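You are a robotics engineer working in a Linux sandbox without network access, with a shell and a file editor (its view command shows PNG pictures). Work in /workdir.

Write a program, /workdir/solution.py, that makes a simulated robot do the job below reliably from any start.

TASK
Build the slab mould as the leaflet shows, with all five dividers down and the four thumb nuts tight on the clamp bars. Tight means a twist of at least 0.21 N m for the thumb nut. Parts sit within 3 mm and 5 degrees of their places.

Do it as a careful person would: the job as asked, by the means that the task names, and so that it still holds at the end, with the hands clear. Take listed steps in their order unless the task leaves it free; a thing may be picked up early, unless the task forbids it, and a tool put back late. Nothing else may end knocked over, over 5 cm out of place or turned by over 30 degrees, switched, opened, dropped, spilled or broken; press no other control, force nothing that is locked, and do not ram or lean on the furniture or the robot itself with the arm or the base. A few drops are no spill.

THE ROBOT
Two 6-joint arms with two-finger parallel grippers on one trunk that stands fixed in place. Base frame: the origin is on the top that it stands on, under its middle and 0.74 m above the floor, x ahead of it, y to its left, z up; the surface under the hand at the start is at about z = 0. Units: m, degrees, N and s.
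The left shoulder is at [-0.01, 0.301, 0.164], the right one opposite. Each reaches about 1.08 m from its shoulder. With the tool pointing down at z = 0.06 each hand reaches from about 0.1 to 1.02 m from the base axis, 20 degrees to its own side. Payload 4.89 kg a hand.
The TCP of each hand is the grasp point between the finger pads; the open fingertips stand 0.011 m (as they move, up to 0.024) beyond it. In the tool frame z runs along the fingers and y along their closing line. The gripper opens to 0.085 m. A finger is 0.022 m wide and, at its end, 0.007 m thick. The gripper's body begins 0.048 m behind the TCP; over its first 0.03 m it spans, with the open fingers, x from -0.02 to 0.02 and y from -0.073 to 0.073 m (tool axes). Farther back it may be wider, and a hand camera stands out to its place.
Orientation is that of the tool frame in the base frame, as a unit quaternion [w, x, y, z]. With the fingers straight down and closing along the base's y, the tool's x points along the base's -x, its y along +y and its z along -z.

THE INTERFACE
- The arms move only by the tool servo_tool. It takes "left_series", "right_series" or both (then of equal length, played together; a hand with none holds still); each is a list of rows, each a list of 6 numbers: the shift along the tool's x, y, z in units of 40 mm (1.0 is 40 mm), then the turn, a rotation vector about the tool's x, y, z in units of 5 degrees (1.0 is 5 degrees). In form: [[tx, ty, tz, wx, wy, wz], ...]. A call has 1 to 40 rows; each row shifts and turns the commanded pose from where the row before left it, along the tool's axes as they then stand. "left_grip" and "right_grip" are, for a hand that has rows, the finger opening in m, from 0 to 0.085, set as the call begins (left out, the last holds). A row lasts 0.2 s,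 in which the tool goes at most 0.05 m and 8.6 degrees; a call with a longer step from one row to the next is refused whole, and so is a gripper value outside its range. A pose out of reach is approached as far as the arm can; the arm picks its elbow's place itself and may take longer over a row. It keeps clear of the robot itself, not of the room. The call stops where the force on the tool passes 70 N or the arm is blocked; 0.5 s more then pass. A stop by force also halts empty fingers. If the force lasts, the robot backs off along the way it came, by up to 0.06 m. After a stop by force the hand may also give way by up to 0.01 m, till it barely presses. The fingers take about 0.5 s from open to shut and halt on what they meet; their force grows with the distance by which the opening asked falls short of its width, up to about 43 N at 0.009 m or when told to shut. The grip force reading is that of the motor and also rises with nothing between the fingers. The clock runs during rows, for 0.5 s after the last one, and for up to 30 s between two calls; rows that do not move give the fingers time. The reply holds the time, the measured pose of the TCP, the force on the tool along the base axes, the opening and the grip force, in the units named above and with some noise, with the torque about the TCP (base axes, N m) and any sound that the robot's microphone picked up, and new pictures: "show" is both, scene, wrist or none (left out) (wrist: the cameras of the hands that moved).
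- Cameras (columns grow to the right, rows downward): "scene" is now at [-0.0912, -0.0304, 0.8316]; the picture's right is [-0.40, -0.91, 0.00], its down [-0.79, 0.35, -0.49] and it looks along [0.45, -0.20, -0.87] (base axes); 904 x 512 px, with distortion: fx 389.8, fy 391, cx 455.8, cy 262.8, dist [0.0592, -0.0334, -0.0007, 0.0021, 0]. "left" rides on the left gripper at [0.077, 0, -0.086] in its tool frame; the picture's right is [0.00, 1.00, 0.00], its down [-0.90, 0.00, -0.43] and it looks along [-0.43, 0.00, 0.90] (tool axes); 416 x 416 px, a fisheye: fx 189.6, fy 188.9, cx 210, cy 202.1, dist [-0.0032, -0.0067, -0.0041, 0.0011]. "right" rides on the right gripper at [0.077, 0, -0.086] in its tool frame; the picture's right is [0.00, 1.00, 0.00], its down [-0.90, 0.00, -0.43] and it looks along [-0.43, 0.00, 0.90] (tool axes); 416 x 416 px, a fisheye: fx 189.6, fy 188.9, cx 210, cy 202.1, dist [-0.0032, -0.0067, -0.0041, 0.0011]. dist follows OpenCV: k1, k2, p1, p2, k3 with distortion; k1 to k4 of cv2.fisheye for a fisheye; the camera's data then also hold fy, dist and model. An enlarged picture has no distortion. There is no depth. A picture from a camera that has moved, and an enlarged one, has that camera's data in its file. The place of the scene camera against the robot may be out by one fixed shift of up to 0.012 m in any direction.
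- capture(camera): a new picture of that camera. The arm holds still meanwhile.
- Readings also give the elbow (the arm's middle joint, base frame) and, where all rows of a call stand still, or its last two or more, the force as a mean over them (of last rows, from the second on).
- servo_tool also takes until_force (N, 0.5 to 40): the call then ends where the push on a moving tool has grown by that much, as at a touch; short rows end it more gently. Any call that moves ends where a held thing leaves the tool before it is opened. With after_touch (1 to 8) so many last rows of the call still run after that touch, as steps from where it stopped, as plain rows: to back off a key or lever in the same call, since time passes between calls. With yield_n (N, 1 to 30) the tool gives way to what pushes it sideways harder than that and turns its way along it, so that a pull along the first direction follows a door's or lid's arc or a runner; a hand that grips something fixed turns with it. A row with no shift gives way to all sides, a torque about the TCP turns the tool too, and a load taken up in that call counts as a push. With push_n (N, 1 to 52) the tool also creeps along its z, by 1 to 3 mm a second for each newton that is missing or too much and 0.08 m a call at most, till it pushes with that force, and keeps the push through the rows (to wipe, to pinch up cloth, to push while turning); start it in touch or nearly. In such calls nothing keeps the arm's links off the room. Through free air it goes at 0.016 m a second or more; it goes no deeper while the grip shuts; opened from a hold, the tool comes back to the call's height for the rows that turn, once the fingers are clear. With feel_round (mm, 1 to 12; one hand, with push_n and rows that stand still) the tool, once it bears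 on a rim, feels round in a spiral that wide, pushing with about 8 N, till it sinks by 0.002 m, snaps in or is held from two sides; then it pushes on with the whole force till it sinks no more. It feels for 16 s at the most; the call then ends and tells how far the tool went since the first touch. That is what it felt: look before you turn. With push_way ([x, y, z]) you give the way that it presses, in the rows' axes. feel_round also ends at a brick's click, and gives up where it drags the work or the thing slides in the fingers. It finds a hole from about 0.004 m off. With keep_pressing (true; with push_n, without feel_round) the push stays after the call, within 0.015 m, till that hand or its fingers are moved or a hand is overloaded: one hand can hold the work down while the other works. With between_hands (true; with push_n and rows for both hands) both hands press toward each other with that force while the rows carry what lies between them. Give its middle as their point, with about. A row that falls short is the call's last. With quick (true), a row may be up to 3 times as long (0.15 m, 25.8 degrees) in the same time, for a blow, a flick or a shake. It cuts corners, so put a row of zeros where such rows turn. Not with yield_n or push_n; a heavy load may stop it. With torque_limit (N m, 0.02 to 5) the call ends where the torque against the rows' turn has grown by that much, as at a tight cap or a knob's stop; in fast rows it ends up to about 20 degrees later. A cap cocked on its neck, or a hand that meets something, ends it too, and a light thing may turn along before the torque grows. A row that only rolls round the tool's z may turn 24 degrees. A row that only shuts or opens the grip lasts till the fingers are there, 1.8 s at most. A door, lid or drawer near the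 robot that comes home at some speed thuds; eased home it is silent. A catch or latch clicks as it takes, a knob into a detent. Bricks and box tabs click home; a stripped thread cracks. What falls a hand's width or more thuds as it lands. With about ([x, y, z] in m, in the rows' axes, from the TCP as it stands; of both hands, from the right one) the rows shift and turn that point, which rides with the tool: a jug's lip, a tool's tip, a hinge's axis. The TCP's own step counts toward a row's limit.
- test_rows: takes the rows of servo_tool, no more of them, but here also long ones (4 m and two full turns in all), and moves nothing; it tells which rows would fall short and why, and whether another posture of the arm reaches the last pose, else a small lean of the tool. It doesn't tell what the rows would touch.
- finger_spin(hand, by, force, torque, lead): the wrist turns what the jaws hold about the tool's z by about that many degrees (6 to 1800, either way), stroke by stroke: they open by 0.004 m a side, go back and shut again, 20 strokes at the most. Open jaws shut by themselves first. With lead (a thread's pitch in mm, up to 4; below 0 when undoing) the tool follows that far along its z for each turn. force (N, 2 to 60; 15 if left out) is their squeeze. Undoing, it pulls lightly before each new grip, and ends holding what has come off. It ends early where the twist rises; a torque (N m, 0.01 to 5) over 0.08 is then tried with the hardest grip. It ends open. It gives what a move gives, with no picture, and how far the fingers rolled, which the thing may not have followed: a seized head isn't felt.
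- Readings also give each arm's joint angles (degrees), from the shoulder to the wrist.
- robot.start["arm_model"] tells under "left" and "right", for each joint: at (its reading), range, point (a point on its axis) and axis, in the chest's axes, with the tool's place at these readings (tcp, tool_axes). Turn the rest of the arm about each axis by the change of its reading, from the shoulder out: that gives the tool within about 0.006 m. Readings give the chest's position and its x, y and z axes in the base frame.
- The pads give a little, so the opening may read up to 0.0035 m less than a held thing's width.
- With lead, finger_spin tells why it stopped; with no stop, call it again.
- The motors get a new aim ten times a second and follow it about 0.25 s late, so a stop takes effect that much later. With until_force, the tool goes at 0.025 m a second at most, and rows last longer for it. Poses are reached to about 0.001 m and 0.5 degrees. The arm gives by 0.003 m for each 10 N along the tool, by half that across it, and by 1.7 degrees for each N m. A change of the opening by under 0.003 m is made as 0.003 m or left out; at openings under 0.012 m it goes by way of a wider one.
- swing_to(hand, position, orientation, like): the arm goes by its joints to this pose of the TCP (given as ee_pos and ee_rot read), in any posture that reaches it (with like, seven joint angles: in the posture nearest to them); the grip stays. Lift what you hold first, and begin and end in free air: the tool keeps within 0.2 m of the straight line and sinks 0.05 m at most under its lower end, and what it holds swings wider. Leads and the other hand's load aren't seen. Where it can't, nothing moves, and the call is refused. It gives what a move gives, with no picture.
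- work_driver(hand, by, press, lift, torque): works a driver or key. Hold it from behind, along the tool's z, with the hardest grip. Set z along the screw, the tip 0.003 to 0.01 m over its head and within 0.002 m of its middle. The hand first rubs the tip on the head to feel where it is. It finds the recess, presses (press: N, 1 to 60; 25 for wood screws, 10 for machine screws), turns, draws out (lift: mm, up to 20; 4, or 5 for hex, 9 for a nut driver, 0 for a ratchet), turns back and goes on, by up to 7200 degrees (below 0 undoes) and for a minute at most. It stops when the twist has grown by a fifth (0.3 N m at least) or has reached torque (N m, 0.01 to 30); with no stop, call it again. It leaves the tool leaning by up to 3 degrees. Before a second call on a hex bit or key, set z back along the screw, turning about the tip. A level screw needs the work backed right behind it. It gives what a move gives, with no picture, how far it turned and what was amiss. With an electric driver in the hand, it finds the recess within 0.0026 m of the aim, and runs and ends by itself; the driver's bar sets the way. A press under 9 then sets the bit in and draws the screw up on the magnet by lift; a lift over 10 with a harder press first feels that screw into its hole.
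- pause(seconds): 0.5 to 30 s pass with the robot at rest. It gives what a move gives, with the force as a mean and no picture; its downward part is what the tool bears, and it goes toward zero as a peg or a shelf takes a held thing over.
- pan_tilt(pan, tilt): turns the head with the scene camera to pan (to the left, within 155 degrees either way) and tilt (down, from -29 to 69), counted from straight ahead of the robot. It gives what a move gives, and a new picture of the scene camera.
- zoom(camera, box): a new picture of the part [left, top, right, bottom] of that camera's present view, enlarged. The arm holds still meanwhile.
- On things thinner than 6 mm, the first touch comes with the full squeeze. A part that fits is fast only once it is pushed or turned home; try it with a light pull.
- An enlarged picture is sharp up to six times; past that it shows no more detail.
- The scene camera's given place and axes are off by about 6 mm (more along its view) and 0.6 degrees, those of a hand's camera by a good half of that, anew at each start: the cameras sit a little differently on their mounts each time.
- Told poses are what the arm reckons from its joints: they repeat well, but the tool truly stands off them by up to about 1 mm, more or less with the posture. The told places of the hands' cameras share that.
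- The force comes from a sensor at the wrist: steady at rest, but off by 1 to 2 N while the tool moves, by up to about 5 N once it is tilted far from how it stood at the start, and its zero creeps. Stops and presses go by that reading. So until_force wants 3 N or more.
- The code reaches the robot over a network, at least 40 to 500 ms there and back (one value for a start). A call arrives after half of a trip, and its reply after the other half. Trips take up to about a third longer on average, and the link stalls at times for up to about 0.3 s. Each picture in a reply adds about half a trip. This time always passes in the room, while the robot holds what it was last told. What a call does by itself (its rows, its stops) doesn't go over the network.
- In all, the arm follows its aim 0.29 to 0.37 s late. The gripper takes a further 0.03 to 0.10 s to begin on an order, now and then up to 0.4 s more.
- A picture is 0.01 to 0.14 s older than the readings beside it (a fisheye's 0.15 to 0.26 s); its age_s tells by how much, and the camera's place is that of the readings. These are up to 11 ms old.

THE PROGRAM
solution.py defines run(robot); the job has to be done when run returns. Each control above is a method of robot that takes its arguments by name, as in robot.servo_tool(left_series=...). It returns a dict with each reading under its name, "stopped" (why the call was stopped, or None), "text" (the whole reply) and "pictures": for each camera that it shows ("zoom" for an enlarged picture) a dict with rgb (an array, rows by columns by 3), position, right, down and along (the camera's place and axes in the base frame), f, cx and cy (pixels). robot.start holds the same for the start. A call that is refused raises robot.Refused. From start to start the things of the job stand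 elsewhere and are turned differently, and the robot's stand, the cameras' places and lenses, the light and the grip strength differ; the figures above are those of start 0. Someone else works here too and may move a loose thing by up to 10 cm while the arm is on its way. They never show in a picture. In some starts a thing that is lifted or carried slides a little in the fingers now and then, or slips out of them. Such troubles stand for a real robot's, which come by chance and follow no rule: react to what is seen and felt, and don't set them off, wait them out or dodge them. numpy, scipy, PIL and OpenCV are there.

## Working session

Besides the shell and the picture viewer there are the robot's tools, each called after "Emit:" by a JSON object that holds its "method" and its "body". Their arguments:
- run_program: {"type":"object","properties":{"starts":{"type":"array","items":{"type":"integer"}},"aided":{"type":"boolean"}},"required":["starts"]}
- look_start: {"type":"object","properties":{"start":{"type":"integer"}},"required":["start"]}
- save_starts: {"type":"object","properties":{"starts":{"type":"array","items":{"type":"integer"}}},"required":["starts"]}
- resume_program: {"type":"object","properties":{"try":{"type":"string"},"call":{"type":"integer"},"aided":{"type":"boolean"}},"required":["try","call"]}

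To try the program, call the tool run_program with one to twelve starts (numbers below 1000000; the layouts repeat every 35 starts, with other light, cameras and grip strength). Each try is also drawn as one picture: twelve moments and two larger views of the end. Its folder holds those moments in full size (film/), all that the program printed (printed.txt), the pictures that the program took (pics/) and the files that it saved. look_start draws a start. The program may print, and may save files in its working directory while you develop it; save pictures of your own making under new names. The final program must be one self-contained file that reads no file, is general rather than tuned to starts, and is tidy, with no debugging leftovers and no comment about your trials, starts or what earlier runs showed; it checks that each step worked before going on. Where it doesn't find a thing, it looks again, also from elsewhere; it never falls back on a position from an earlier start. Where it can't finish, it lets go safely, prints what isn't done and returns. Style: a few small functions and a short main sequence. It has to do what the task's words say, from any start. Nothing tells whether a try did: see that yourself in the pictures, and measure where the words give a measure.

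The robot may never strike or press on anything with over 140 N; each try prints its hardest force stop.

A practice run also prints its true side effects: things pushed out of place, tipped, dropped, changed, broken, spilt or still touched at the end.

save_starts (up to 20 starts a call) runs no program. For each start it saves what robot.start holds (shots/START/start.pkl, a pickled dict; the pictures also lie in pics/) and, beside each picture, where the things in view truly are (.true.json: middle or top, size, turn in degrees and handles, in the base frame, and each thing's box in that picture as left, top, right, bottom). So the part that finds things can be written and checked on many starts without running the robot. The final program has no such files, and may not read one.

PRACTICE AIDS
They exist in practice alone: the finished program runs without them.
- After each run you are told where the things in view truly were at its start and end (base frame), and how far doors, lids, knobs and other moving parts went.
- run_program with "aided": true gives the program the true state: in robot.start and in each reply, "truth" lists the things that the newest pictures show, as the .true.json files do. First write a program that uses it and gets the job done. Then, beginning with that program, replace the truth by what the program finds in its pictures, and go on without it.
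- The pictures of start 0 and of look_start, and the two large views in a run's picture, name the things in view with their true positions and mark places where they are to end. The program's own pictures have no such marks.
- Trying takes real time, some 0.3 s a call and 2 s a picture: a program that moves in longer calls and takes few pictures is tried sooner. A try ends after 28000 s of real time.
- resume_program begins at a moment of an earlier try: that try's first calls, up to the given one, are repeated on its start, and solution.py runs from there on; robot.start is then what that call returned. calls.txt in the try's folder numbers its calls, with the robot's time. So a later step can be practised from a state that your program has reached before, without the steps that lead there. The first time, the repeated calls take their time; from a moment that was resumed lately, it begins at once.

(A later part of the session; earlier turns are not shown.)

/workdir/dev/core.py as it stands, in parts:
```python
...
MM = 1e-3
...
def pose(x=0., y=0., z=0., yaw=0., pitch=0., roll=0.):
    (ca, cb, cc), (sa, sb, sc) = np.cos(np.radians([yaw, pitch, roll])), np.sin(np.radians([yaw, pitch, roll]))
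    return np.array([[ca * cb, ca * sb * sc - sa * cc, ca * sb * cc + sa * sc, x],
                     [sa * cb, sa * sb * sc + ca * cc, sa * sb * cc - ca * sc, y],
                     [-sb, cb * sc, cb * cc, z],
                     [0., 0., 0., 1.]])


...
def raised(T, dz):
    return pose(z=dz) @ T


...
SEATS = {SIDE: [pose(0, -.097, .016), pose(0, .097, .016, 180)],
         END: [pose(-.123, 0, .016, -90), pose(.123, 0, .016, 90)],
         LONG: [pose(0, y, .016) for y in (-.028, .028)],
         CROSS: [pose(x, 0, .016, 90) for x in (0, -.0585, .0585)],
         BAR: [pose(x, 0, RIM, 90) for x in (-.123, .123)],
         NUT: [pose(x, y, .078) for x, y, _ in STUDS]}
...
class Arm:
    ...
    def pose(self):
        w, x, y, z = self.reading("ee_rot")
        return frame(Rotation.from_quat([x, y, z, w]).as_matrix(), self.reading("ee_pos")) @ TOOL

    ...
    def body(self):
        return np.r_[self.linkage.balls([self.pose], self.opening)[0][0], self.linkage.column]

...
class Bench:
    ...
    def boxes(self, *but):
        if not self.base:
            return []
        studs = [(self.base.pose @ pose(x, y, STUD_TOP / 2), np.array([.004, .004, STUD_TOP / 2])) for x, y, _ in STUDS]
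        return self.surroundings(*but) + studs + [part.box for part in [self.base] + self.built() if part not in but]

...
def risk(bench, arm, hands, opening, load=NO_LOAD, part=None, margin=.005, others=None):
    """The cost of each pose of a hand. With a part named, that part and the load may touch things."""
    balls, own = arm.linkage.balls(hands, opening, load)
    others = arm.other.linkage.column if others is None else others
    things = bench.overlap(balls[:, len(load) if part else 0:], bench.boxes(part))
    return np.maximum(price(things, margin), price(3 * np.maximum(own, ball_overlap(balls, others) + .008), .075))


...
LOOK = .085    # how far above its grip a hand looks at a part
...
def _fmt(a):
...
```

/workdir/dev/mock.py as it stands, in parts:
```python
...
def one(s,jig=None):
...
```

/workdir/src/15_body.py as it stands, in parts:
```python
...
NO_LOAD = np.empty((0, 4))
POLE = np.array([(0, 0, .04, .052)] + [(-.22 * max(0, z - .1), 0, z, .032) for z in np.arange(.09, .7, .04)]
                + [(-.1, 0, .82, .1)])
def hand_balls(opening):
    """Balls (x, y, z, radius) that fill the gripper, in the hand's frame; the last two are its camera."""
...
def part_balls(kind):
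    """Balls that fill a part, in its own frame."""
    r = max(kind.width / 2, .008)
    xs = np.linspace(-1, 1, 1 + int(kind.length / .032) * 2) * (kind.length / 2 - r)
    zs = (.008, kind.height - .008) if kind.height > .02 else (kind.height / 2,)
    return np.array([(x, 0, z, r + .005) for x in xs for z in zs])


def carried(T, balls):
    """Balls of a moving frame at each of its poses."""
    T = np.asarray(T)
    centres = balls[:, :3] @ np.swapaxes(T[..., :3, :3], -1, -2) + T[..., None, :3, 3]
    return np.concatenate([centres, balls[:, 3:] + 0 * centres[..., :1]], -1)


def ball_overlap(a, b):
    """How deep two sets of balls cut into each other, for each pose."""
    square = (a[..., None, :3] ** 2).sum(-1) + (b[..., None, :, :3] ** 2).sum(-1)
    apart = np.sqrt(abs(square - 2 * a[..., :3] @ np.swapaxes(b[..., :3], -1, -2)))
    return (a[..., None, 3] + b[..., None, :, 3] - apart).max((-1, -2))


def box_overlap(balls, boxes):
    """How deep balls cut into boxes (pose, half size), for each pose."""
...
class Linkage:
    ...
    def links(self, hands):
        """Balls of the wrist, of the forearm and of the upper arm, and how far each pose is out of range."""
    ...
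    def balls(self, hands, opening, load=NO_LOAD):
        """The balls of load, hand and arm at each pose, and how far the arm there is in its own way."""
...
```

View /workdir/dev/layouts.png

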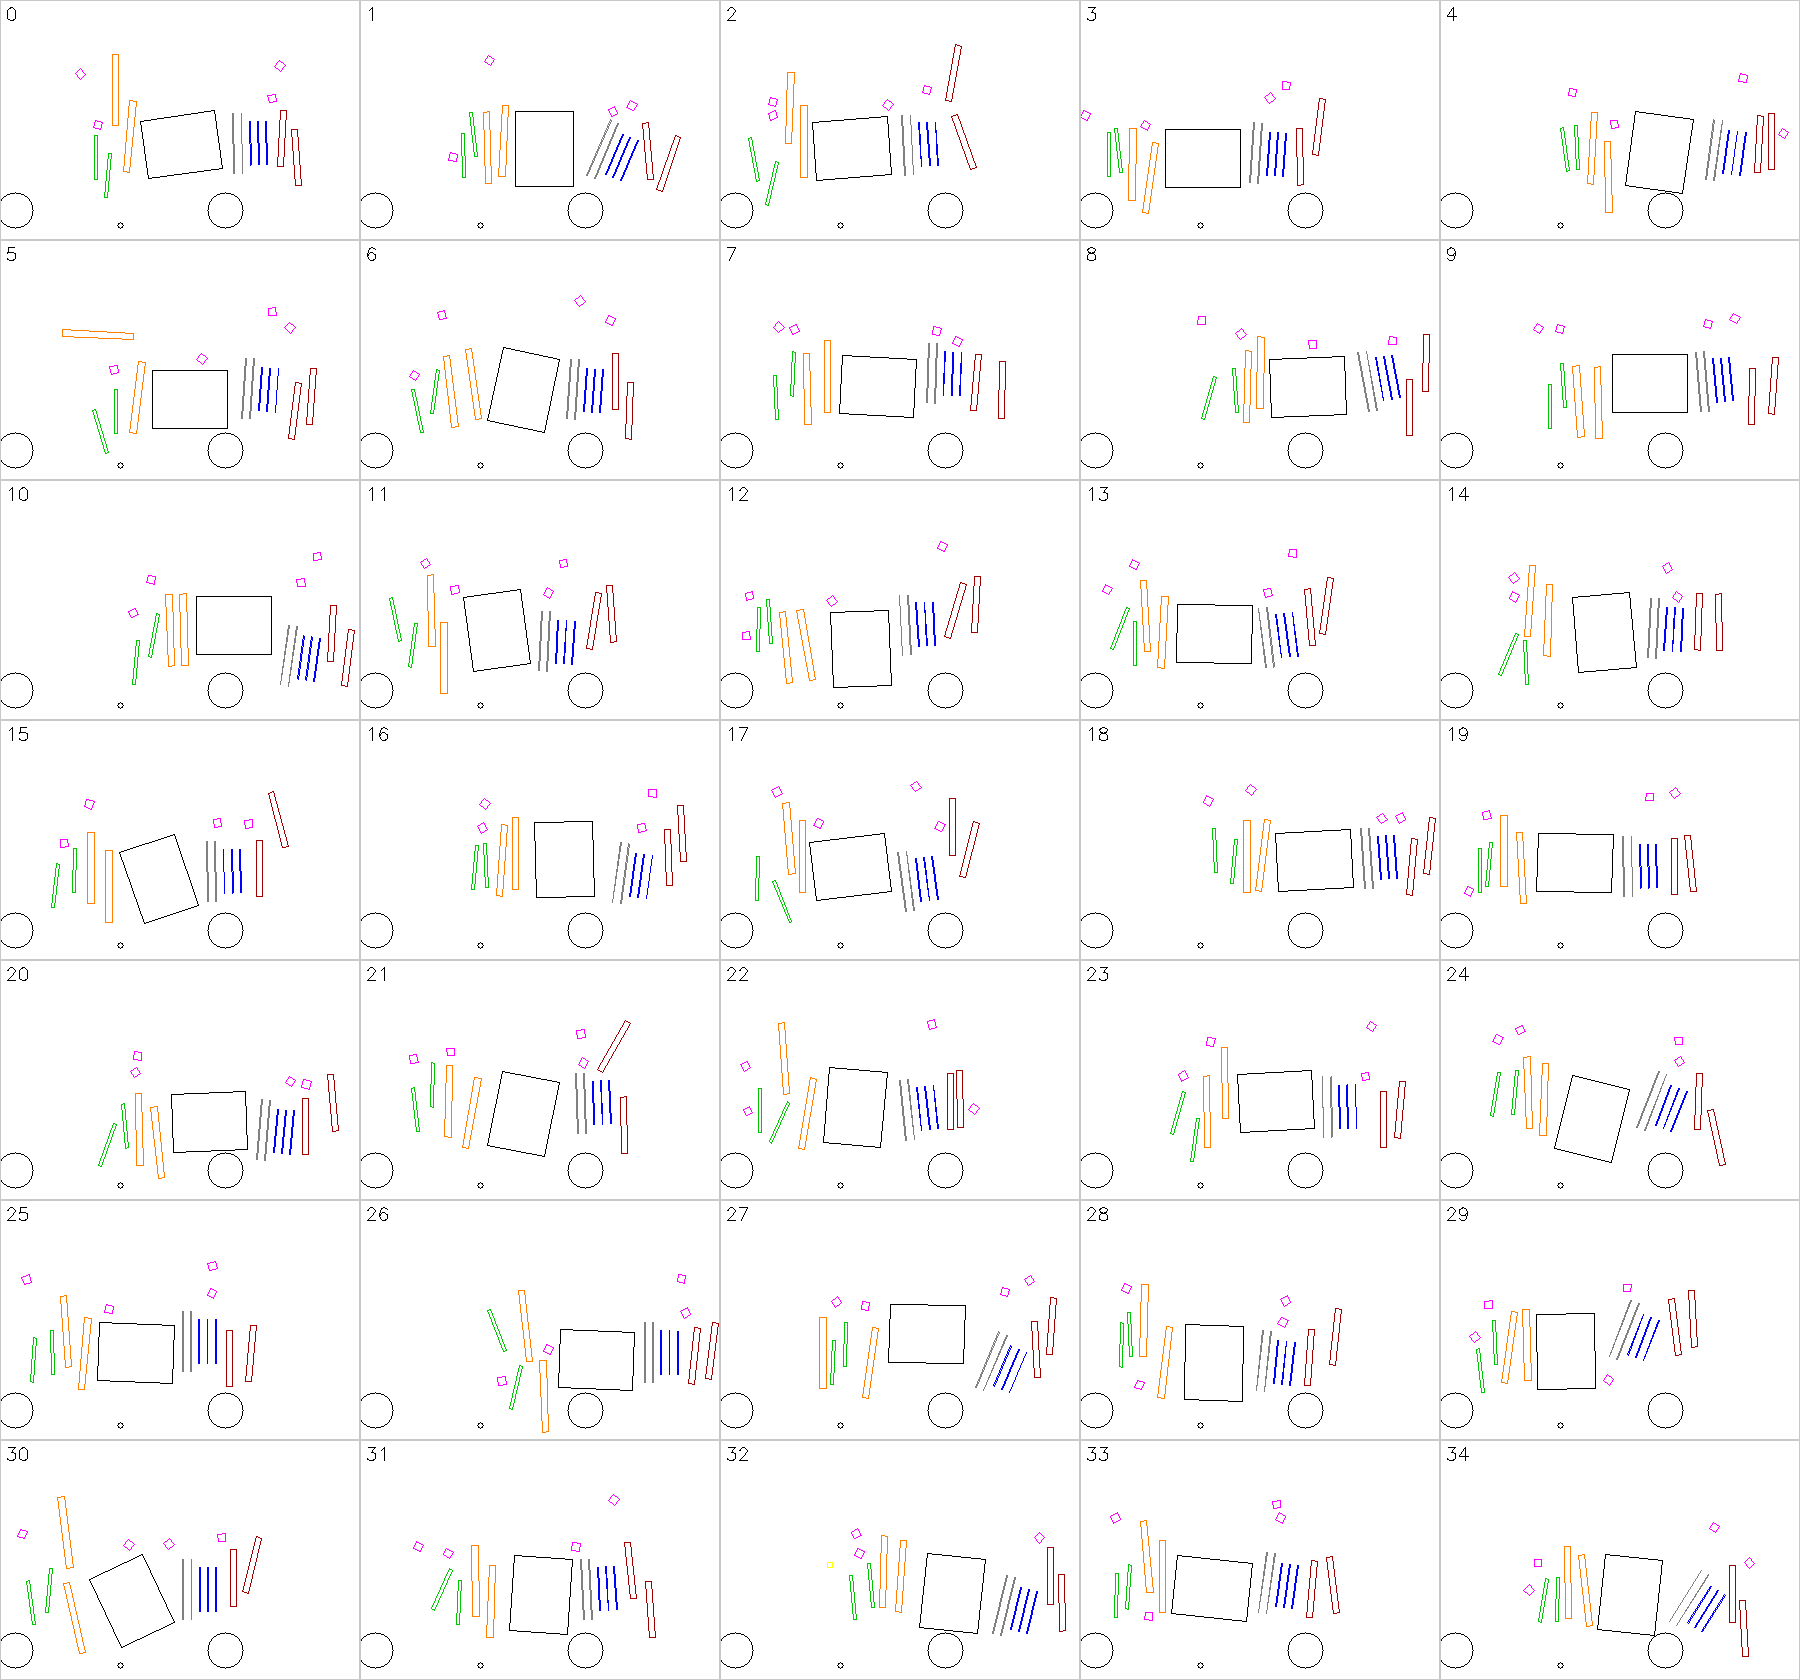

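```bash
cd /workdir && tail -n +13 runs/022*/o.txt | cut -c1-220; ls runs/022*/film; cat dev/x1.py | head -30; ls dev
```

```text
   # 275 t518 R 8 grip=0.0 [330.2 -609.7 101.4 | -0.1 0.2 -59.8] F 1.2 1.6 0.5 M -0.06 0.04 -0.11 w0.0  
   # 276 t522 R 3 until_force=4 [329.8 -677.0 100.4 | -0.1 0.2 -59.8] F 1.5 2.4 0.0 M -0.11 0.04 -0.08 w0.0 STOP touch 
   # 277 t523 R 2  [330.3 -600.4 100.9 | 0.0 0.0 -60.3] F 1.6 0.7 -0.1 M -0.04 0.05 -0.16 w0.0  
   # 278 t527 R 16 grip=0.031 [330.3 -609.9 100.3 | -89.8 0.1 0.1] F 0.0 0.4 0.9 M -0.04 0.03 0.01 w30.7  
   # 279 t530 R 3 until_force=4 [330.4 -647.3 100.8 | -89.8 -0.2 0.1] F -0.1 1.1 0.2 M -0.13 0.02 -0.03 w30.7 STOP touch 
   # 280 t531 R 1  [330.4 -599.5 100.2 | -89.8 -0.1 0.1] F -0.1 -0.2 0.2 M 0.05 0.0 -0.01 w30.7  
END t 530.7 cpu 1
00_121s.png
01_136s.png
02_161s.png
03_179s.png
04_205s.png
05_246s.png
06_274s.png
07_323s.png
08_381s.png
09_423s.png
10_497s.png
11_531s.png
def _run(robot):
    b=Bench(robot);a=b.arms[1]
    for x,z,yaw,roll,o in((.33,.1,0,0,.031),(.33,.1,0,0,.06),(.33,.1,0,-12,.031),(.33,.1,0,-20,.031),(.33,.1,0,-60,0),(.33,.1,-90,0,.031)):
        a.move(raised(a.aim,.03),pose(x,-.60,z+.05,yaw,0,roll),pose(x,-.61,z,yaw,0,roll),grip=o)
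        a.move(pose(x,-.75,z,yaw,0,roll),until_force=4);a.move(pose(x,-.60,z,yaw,0,roll))
a1.py
a2.py
a3.py
a4.py
c0.py
c1.py
cfg.txt
core.py
d0.py
d1.py
e0.py
e1.py
ed.py
hook.py
ins.py
kin.py
layouts.png
layouts.py
lib0.py
m.jpg
m0.txt
m1.txt
m2.jpg
mock.py
mont.py
p1.py
p2.py
rec.py
rooms.pkl
rooms.py
rv.py
s0.py
s1.py
t.py
t1.py
u0.py
u1.py
u2.py
v0.py
x1.py
```

```bash
cd /workdir/dev && cat > why.py <<'EOF'
from mock import *
def why(b,arm,T,opening,part=None,load=NO_LOAD):
    L=arm.linkage;balls,own=L.balls([T],opening,load);wrist,fore,upper,ex=L.links(np.array([T]))
    n=balls.shape[1];names=['load']*len(load)+['f%.0f'%(z*1e3) for z in hand_balls(opening)[:,2]][:-2]+['cam']*2+['wr']*4+['fore']*7+['up%d'%i for i in range(8)]
    out=['ex%.0f'%(ex[0]*1e3)] if ex[0]>-.01 else []
    def top(name,f,idx):
        d=[f(balls[:,i:i+1])[0] for i in idx];i=int(np.argmax(d))
        if d[i]>-.005: out.append('%s:%s%+.1f'%(name,names[idx[i]],d[i]*1e3))
    o=list(range(n-15));a=list(range(n));nl=a[len(load):]
    top('upper',lambda x:ball_overlap(x,upper)+.008,o);top('col',lambda x:ball_overlap(x,L.column)+.008,o);top('pole',lambda x:ball_overlap(x,POLE)+.005,a)
    top('ocol',lambda x:ball_overlap(x,arm.other.linkage.column)+.008,a);top('other',lambda x:ball_overlap(x,arm.other.body())+.008,a)
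    top('room',lambda x:box_overlap(x,b.room)+MM,a);top('things',lambda x:box_overlap(x,[B for B in b.boxes(part) if not any(B is r for r in b.room)])+MM,nl)
    return ' '.join(out)
if __name__=='__main__':
  for s in map(int,sys.argv[1:]):
    last={}
    bp=core.best_plan;rt=core.route
    def f(*a):
        last['p']=bp(*a);return last['p']
    def g(*a):
        r=rt(*a);last['r']=a,r;return r
    core.best_plan=f;core.route=g
    b=one(s);core.best_plan=bp;core.route=rt
    p=last['p'];g=p.grip;print('  ',_fmt(p));H=g.part.pose@g.hand;S=b.base.pose@SEATS[g.part.kind][p.slot]@pose(yaw=p.turn)@inv(g.hold);load=carried(g.hold,part_balls(g.part.kind))
    print('   take',why(b,g.arm,H,g.opening,g.part),'| up',why(b,g.arm,raised(H,LOOK),g.opening,g.part,load),'| seat',why(b,g.arm,S,p.opening,g.part,load),'| up',why(b,g.arm,raised(S,LOOK),p.opening,g.part,load))
    a,(c,way)=last['r']
    if c>=3:
        k=risk(b,a[1],way,a[4],a[5],margin=.025,others=a[6] if len(a)>6 else None);i=k.argmax();print('   route',a[1].side,'%.1f'%c,i,len(way),e6(way[i]),why(b,a[1],way[i],a[4],None,a[5]))
EOF
python3 why.py 7 9 25 11 13 16 17 19 22 27 29 33 3 6 14 15 21 28 | cut -c1-230
```

```text
7 BAD10 cpu4 rows564 FAILED no grip on a clamp barTraceback (most recent call last):
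  File "/workdir/dev/why.py", line 24, in <module>
    p=last['p'];g=p.grip;print('  ',_fmt(p));H=g.part.pose@g.hand;S=b.base.pose@SEATS[g.part.kind][p.slot]@pose(yaw=p.turn)@inv(g.hold);load=carried(g.hold,part_balls(g.part.kind))
                                    ^^^^
NameError: name '_fmt' is not defined
```

```bash
cd /workdir/dev && sed -i '1a from core import _fmt' why.py && python3 why.py 7 9 25 11 13 16 17 19 22 27 29 33 3 6 14 15 21 28 | cut -c1-230
```

```text
7 BAD10 cpu5 rows564 FAILED no grip on a clamp bar
   plan 14.1 slot1 turn0 grip 1.9 right clamp bar[300.0 -648.0 0.0 | -1.0 0.0 0.0] hand[0.0 4.2 30.1 | 0.0 0.0 -12.0] o38
   take  | up  | seat  | up 
9 BAD10 cpu5 rows562 FAILED no grip on a clamp bar
   plan 19.2 slot1 turn180 grip 3.7 right clamp bar[317.0 -853.0 0.0 | -4.0 0.0 0.0] hand[-79.1 4.2 31.4 | 180.0 12.0 12.0] o38
   take room:f71-4.3 | up room:f71-4.3 | seat things:f-19-3.8 | up 
25 BAD10 cpu6 rows543 bR2.2 FAILED no grip on a clamp bar
   plan 10.9 slot0 turn0 grip 0.9 right clamp bar[267.0 -438.0 0.0 | 0.0 0.0 0.0] hand[6.9 0.0 29.6 | 0.0 24.0 0.0] o38
   take  | up col:load+0.9 | seat  | up 
11 BAD14 cpu8 rows777 bR2.4 FAILED no grip on a thumb nut
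   plan 14.0 slot1 turn60 grip 0.0 right thumb nut[567.0 217.0 0.0 | 125.0 0.0 0.0] hand[0.0 0.0 29.0 | -75.0 0.0 0.0] o44
   take  | up  | seat  | up 
13 BAD14 cpu6 rows731 bR2.1 FAILED no grip on a thumb nut
   plan 65.2 slot0 turn160 grip 0.0 right thumb nut[607.0 -371.0 0.0 | 173.0 0.0 0.0] hand[0.0 0.0 29.0 | 180.0 0.0 0.0] o44
   take  | up  | seat other:wr+46.9 | up other:wr+66.0
16 BAD14 cpu5 rows750 cR1.9 FAILED no grip on a thumb nut
   plan 93.4 slot3 turn100 grip 0.0 left thumb nut[564.0 -20.0 0.0 | 47.0 0.0 0.0] hand[0.0 0.0 29.0 | -75.0 0.0 0.0] o44
   take  | up  | seat pole:up7+13.6 ocol:f71-4.7 other:fore+22.5 | up ex3 pole:up7+16.6 other:fore+65.4
17 BAD14 cpu7 rows734 bR1.9 FAILED the right arm has no free way
   plan 43.7 slot2 turn120 grip 9.5 right thumb nut[633.0 -304.0 0.0 | -145.0 0.0 0.0] hand[4.2 -0.0 31.6 | 90.0 0.0 12.0] o44
   take room:f110+6.9 | up room:f71+3.6 | seat  | up room:fore+7.5
   route right 14.3 33 35 [629.6 -306.4 159.2 | -55.0 0.0 12.0] room:f50+13.0
19 BAD13 cpu6 rows673 bR1.6 FAILED no grip on a thumb nut
   plan 15.9 slot3 turn100 grip 0.8 right thumb nut[607.0 -459.0 0.0 | 40.0 0.0 0.0] hand[1.5 1.5 30.4 | -45.0 0.0 -6.0] o44
   take  | up  | seat  | up 
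22 BAD13 cpu6 rows690 bR2.3 FAILED no grip on a thumb nut
   plan 28.8 slot2 turn20 grip 0.7 right thumb nut[303.0 -535.0 0.0 | 53.0 0.0 0.0] hand[0.0 0.0 29.0 | -105.0 0.0 0.0] o44
   take room:f242-2.9 | up room:f242-2.9 | seat  | up 
27 BAD14 cpu6 rows727 bR3.5 FAILED no grip on a thumb nut
   plan 201.1 slot2 turn40 grip 0.0 right thumb nut[577.0 -759.0 0.0 | -54.0 0.0 0.0] hand[0.0 0.0 29.0 | 15.0 0.0 0.0] o44
   take  | up  | seat upper:cam+21.3 pole:up7+21.0 | up pole:up7+34.3
29 BAD14 cpu8 rows746 bR2.9 FAILED no grip on a thumb nut
   plan 20.9 slot2 turn320 grip 3.0 left thumb nut[548.0 -269.0 0.0 | 178.0 0.0 0.0] hand[2.0 -0.5 30.4 | 75.0 0.0 6.0] o44
   take room:f-18+1.1 | up  | seat  | up 
33 BAD13 cpu8 rows702 bR1.6 bR5.1 FAILED no grip on a thumb nut
   plan 49.6 slot3 turn120 grip 1.5 right thumb nut[642.0 -307.0 0.0 | -173.0 0.0 0.0] hand[1.1 4.0 31.6 | 165.0 0.0 12.0] o44
   take  | up room:f71-4.3 | seat  | up 
3 BAD6 cpu3 rows466 FAILED the right arm has no free way
   plan 0.7 slot2 turn0 grip 0.5 right cross divider[285.0 -273.0 6.0 | -4.0 0.0 0.0] hand[0.0 0.0 47.0 | 0.0 0.0 0.0] o17
   take things:f-20-3.2 | up  | seat other:f242+46.8 | up other:f242+59.1
   route right 12.6 5 9 [291.4 -156.0 172.0 | 0.0 0.0 0.0] room:fore+11.6
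6 BAD13 cpu15 rows684 cR2.0 cR1.7 FAILED the left arm has no free way
   plan 26.9 slot3 turn120 grip 8.1 left thumb nut[599.0 152.0 0.0 | -168.0 0.0 0.0] hand[-4.0 -1.1 31.6 | 105.0 0.0 -12.0] o44
   take room:f71+5.5 | up room:f110+4.5 | seat other:f71+56.7 | up other:f29+32.8
   route left 5.5 16 17 [602.7 153.9 116.6 | -63.0 0.0 -12.0] room:f110+4.5
14 BAD9 cpu6 rows513 cR2.5 cR5.0 FAILED the right arm has no free way
   plan 2.7 slot0 turn180 grip 1.7 right clamp bar[333.0 -555.0 0.0 | -2.0 0.0 0.0] hand[-29.0 -2.1 28.9 | 0.0 0.0 6.0] o38
   take things:up0-4.4 | up things:up0-4.4 | seat  | up 
   route right 10.0 20 33 [393.4 -556.1 500.0 | 5.5 2.8 5.5] things:up0+8.8
15 BAD9 cpu7 rows523 cR1.9 cR3.4 FAILED the right arm has no free way
   plan 3.6 slot1 turn0 grip 2.8 right clamp bar[306.0 -558.0 0.0 | 1.0 0.0 0.0] hand[-71.5 0.0 28.9 | 0.0 12.0 0.0] o38
   take things:up0-2.6 | up things:up0-2.6 | seat  | up 
   route right 10.3 22 36 [311.4 -543.3 500.0 | 16.4 15.4 0.0] things:up0+9.2
21 BAD14 cpu16 rows776 TOUCHr0 TOUCHr1 TOUCHr0 TOUCHr1 lL1.6 TOUCHr1 TOUCHr0 TOUCHr1 TOUCHr0 TOUCHr1 TOUCHr1 TOUCHr0 TOUCHr0 TOUCHr1 bR4.0 TOUCHr0 FAILED the right arm has no free way
   plan 31.5 slot0 turn180 grip 10.2 right thumb nut[604.0 -404.0 0.0 | 98.0 0.0 0.0] hand[-1.1 4.0 31.6 | -165.0 0.0 12.0] o44
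   take room:f110+7.6 things:up0-2.2 | up room:f71+5.2 things:up0-2.2 | seat  | up 
   route right 7.0 18 20 [600.2 -405.6 150.0 | -67.0 0.0 12.0] room:f50+6.0 things:up0-2.2
28 BAD9 cpu4 rows479 bR4.1 FAILED the right arm has no free way
   plan 4.1 slot1 turn180 grip 0.9 right clamp bar[270.0 -438.0 0.0 | -4.0 0.0 0.0] hand[6.9 0.0 29.6 | 0.0 24.0 0.0] o38
   take  | up col:load-1.3 | seat other:wr+87.5 | up other:f242+97.7
   route right 3.2 2 31 [276.9 -438.5 205.4 | -4.0 24.0 0.0] col:load-0.3
```

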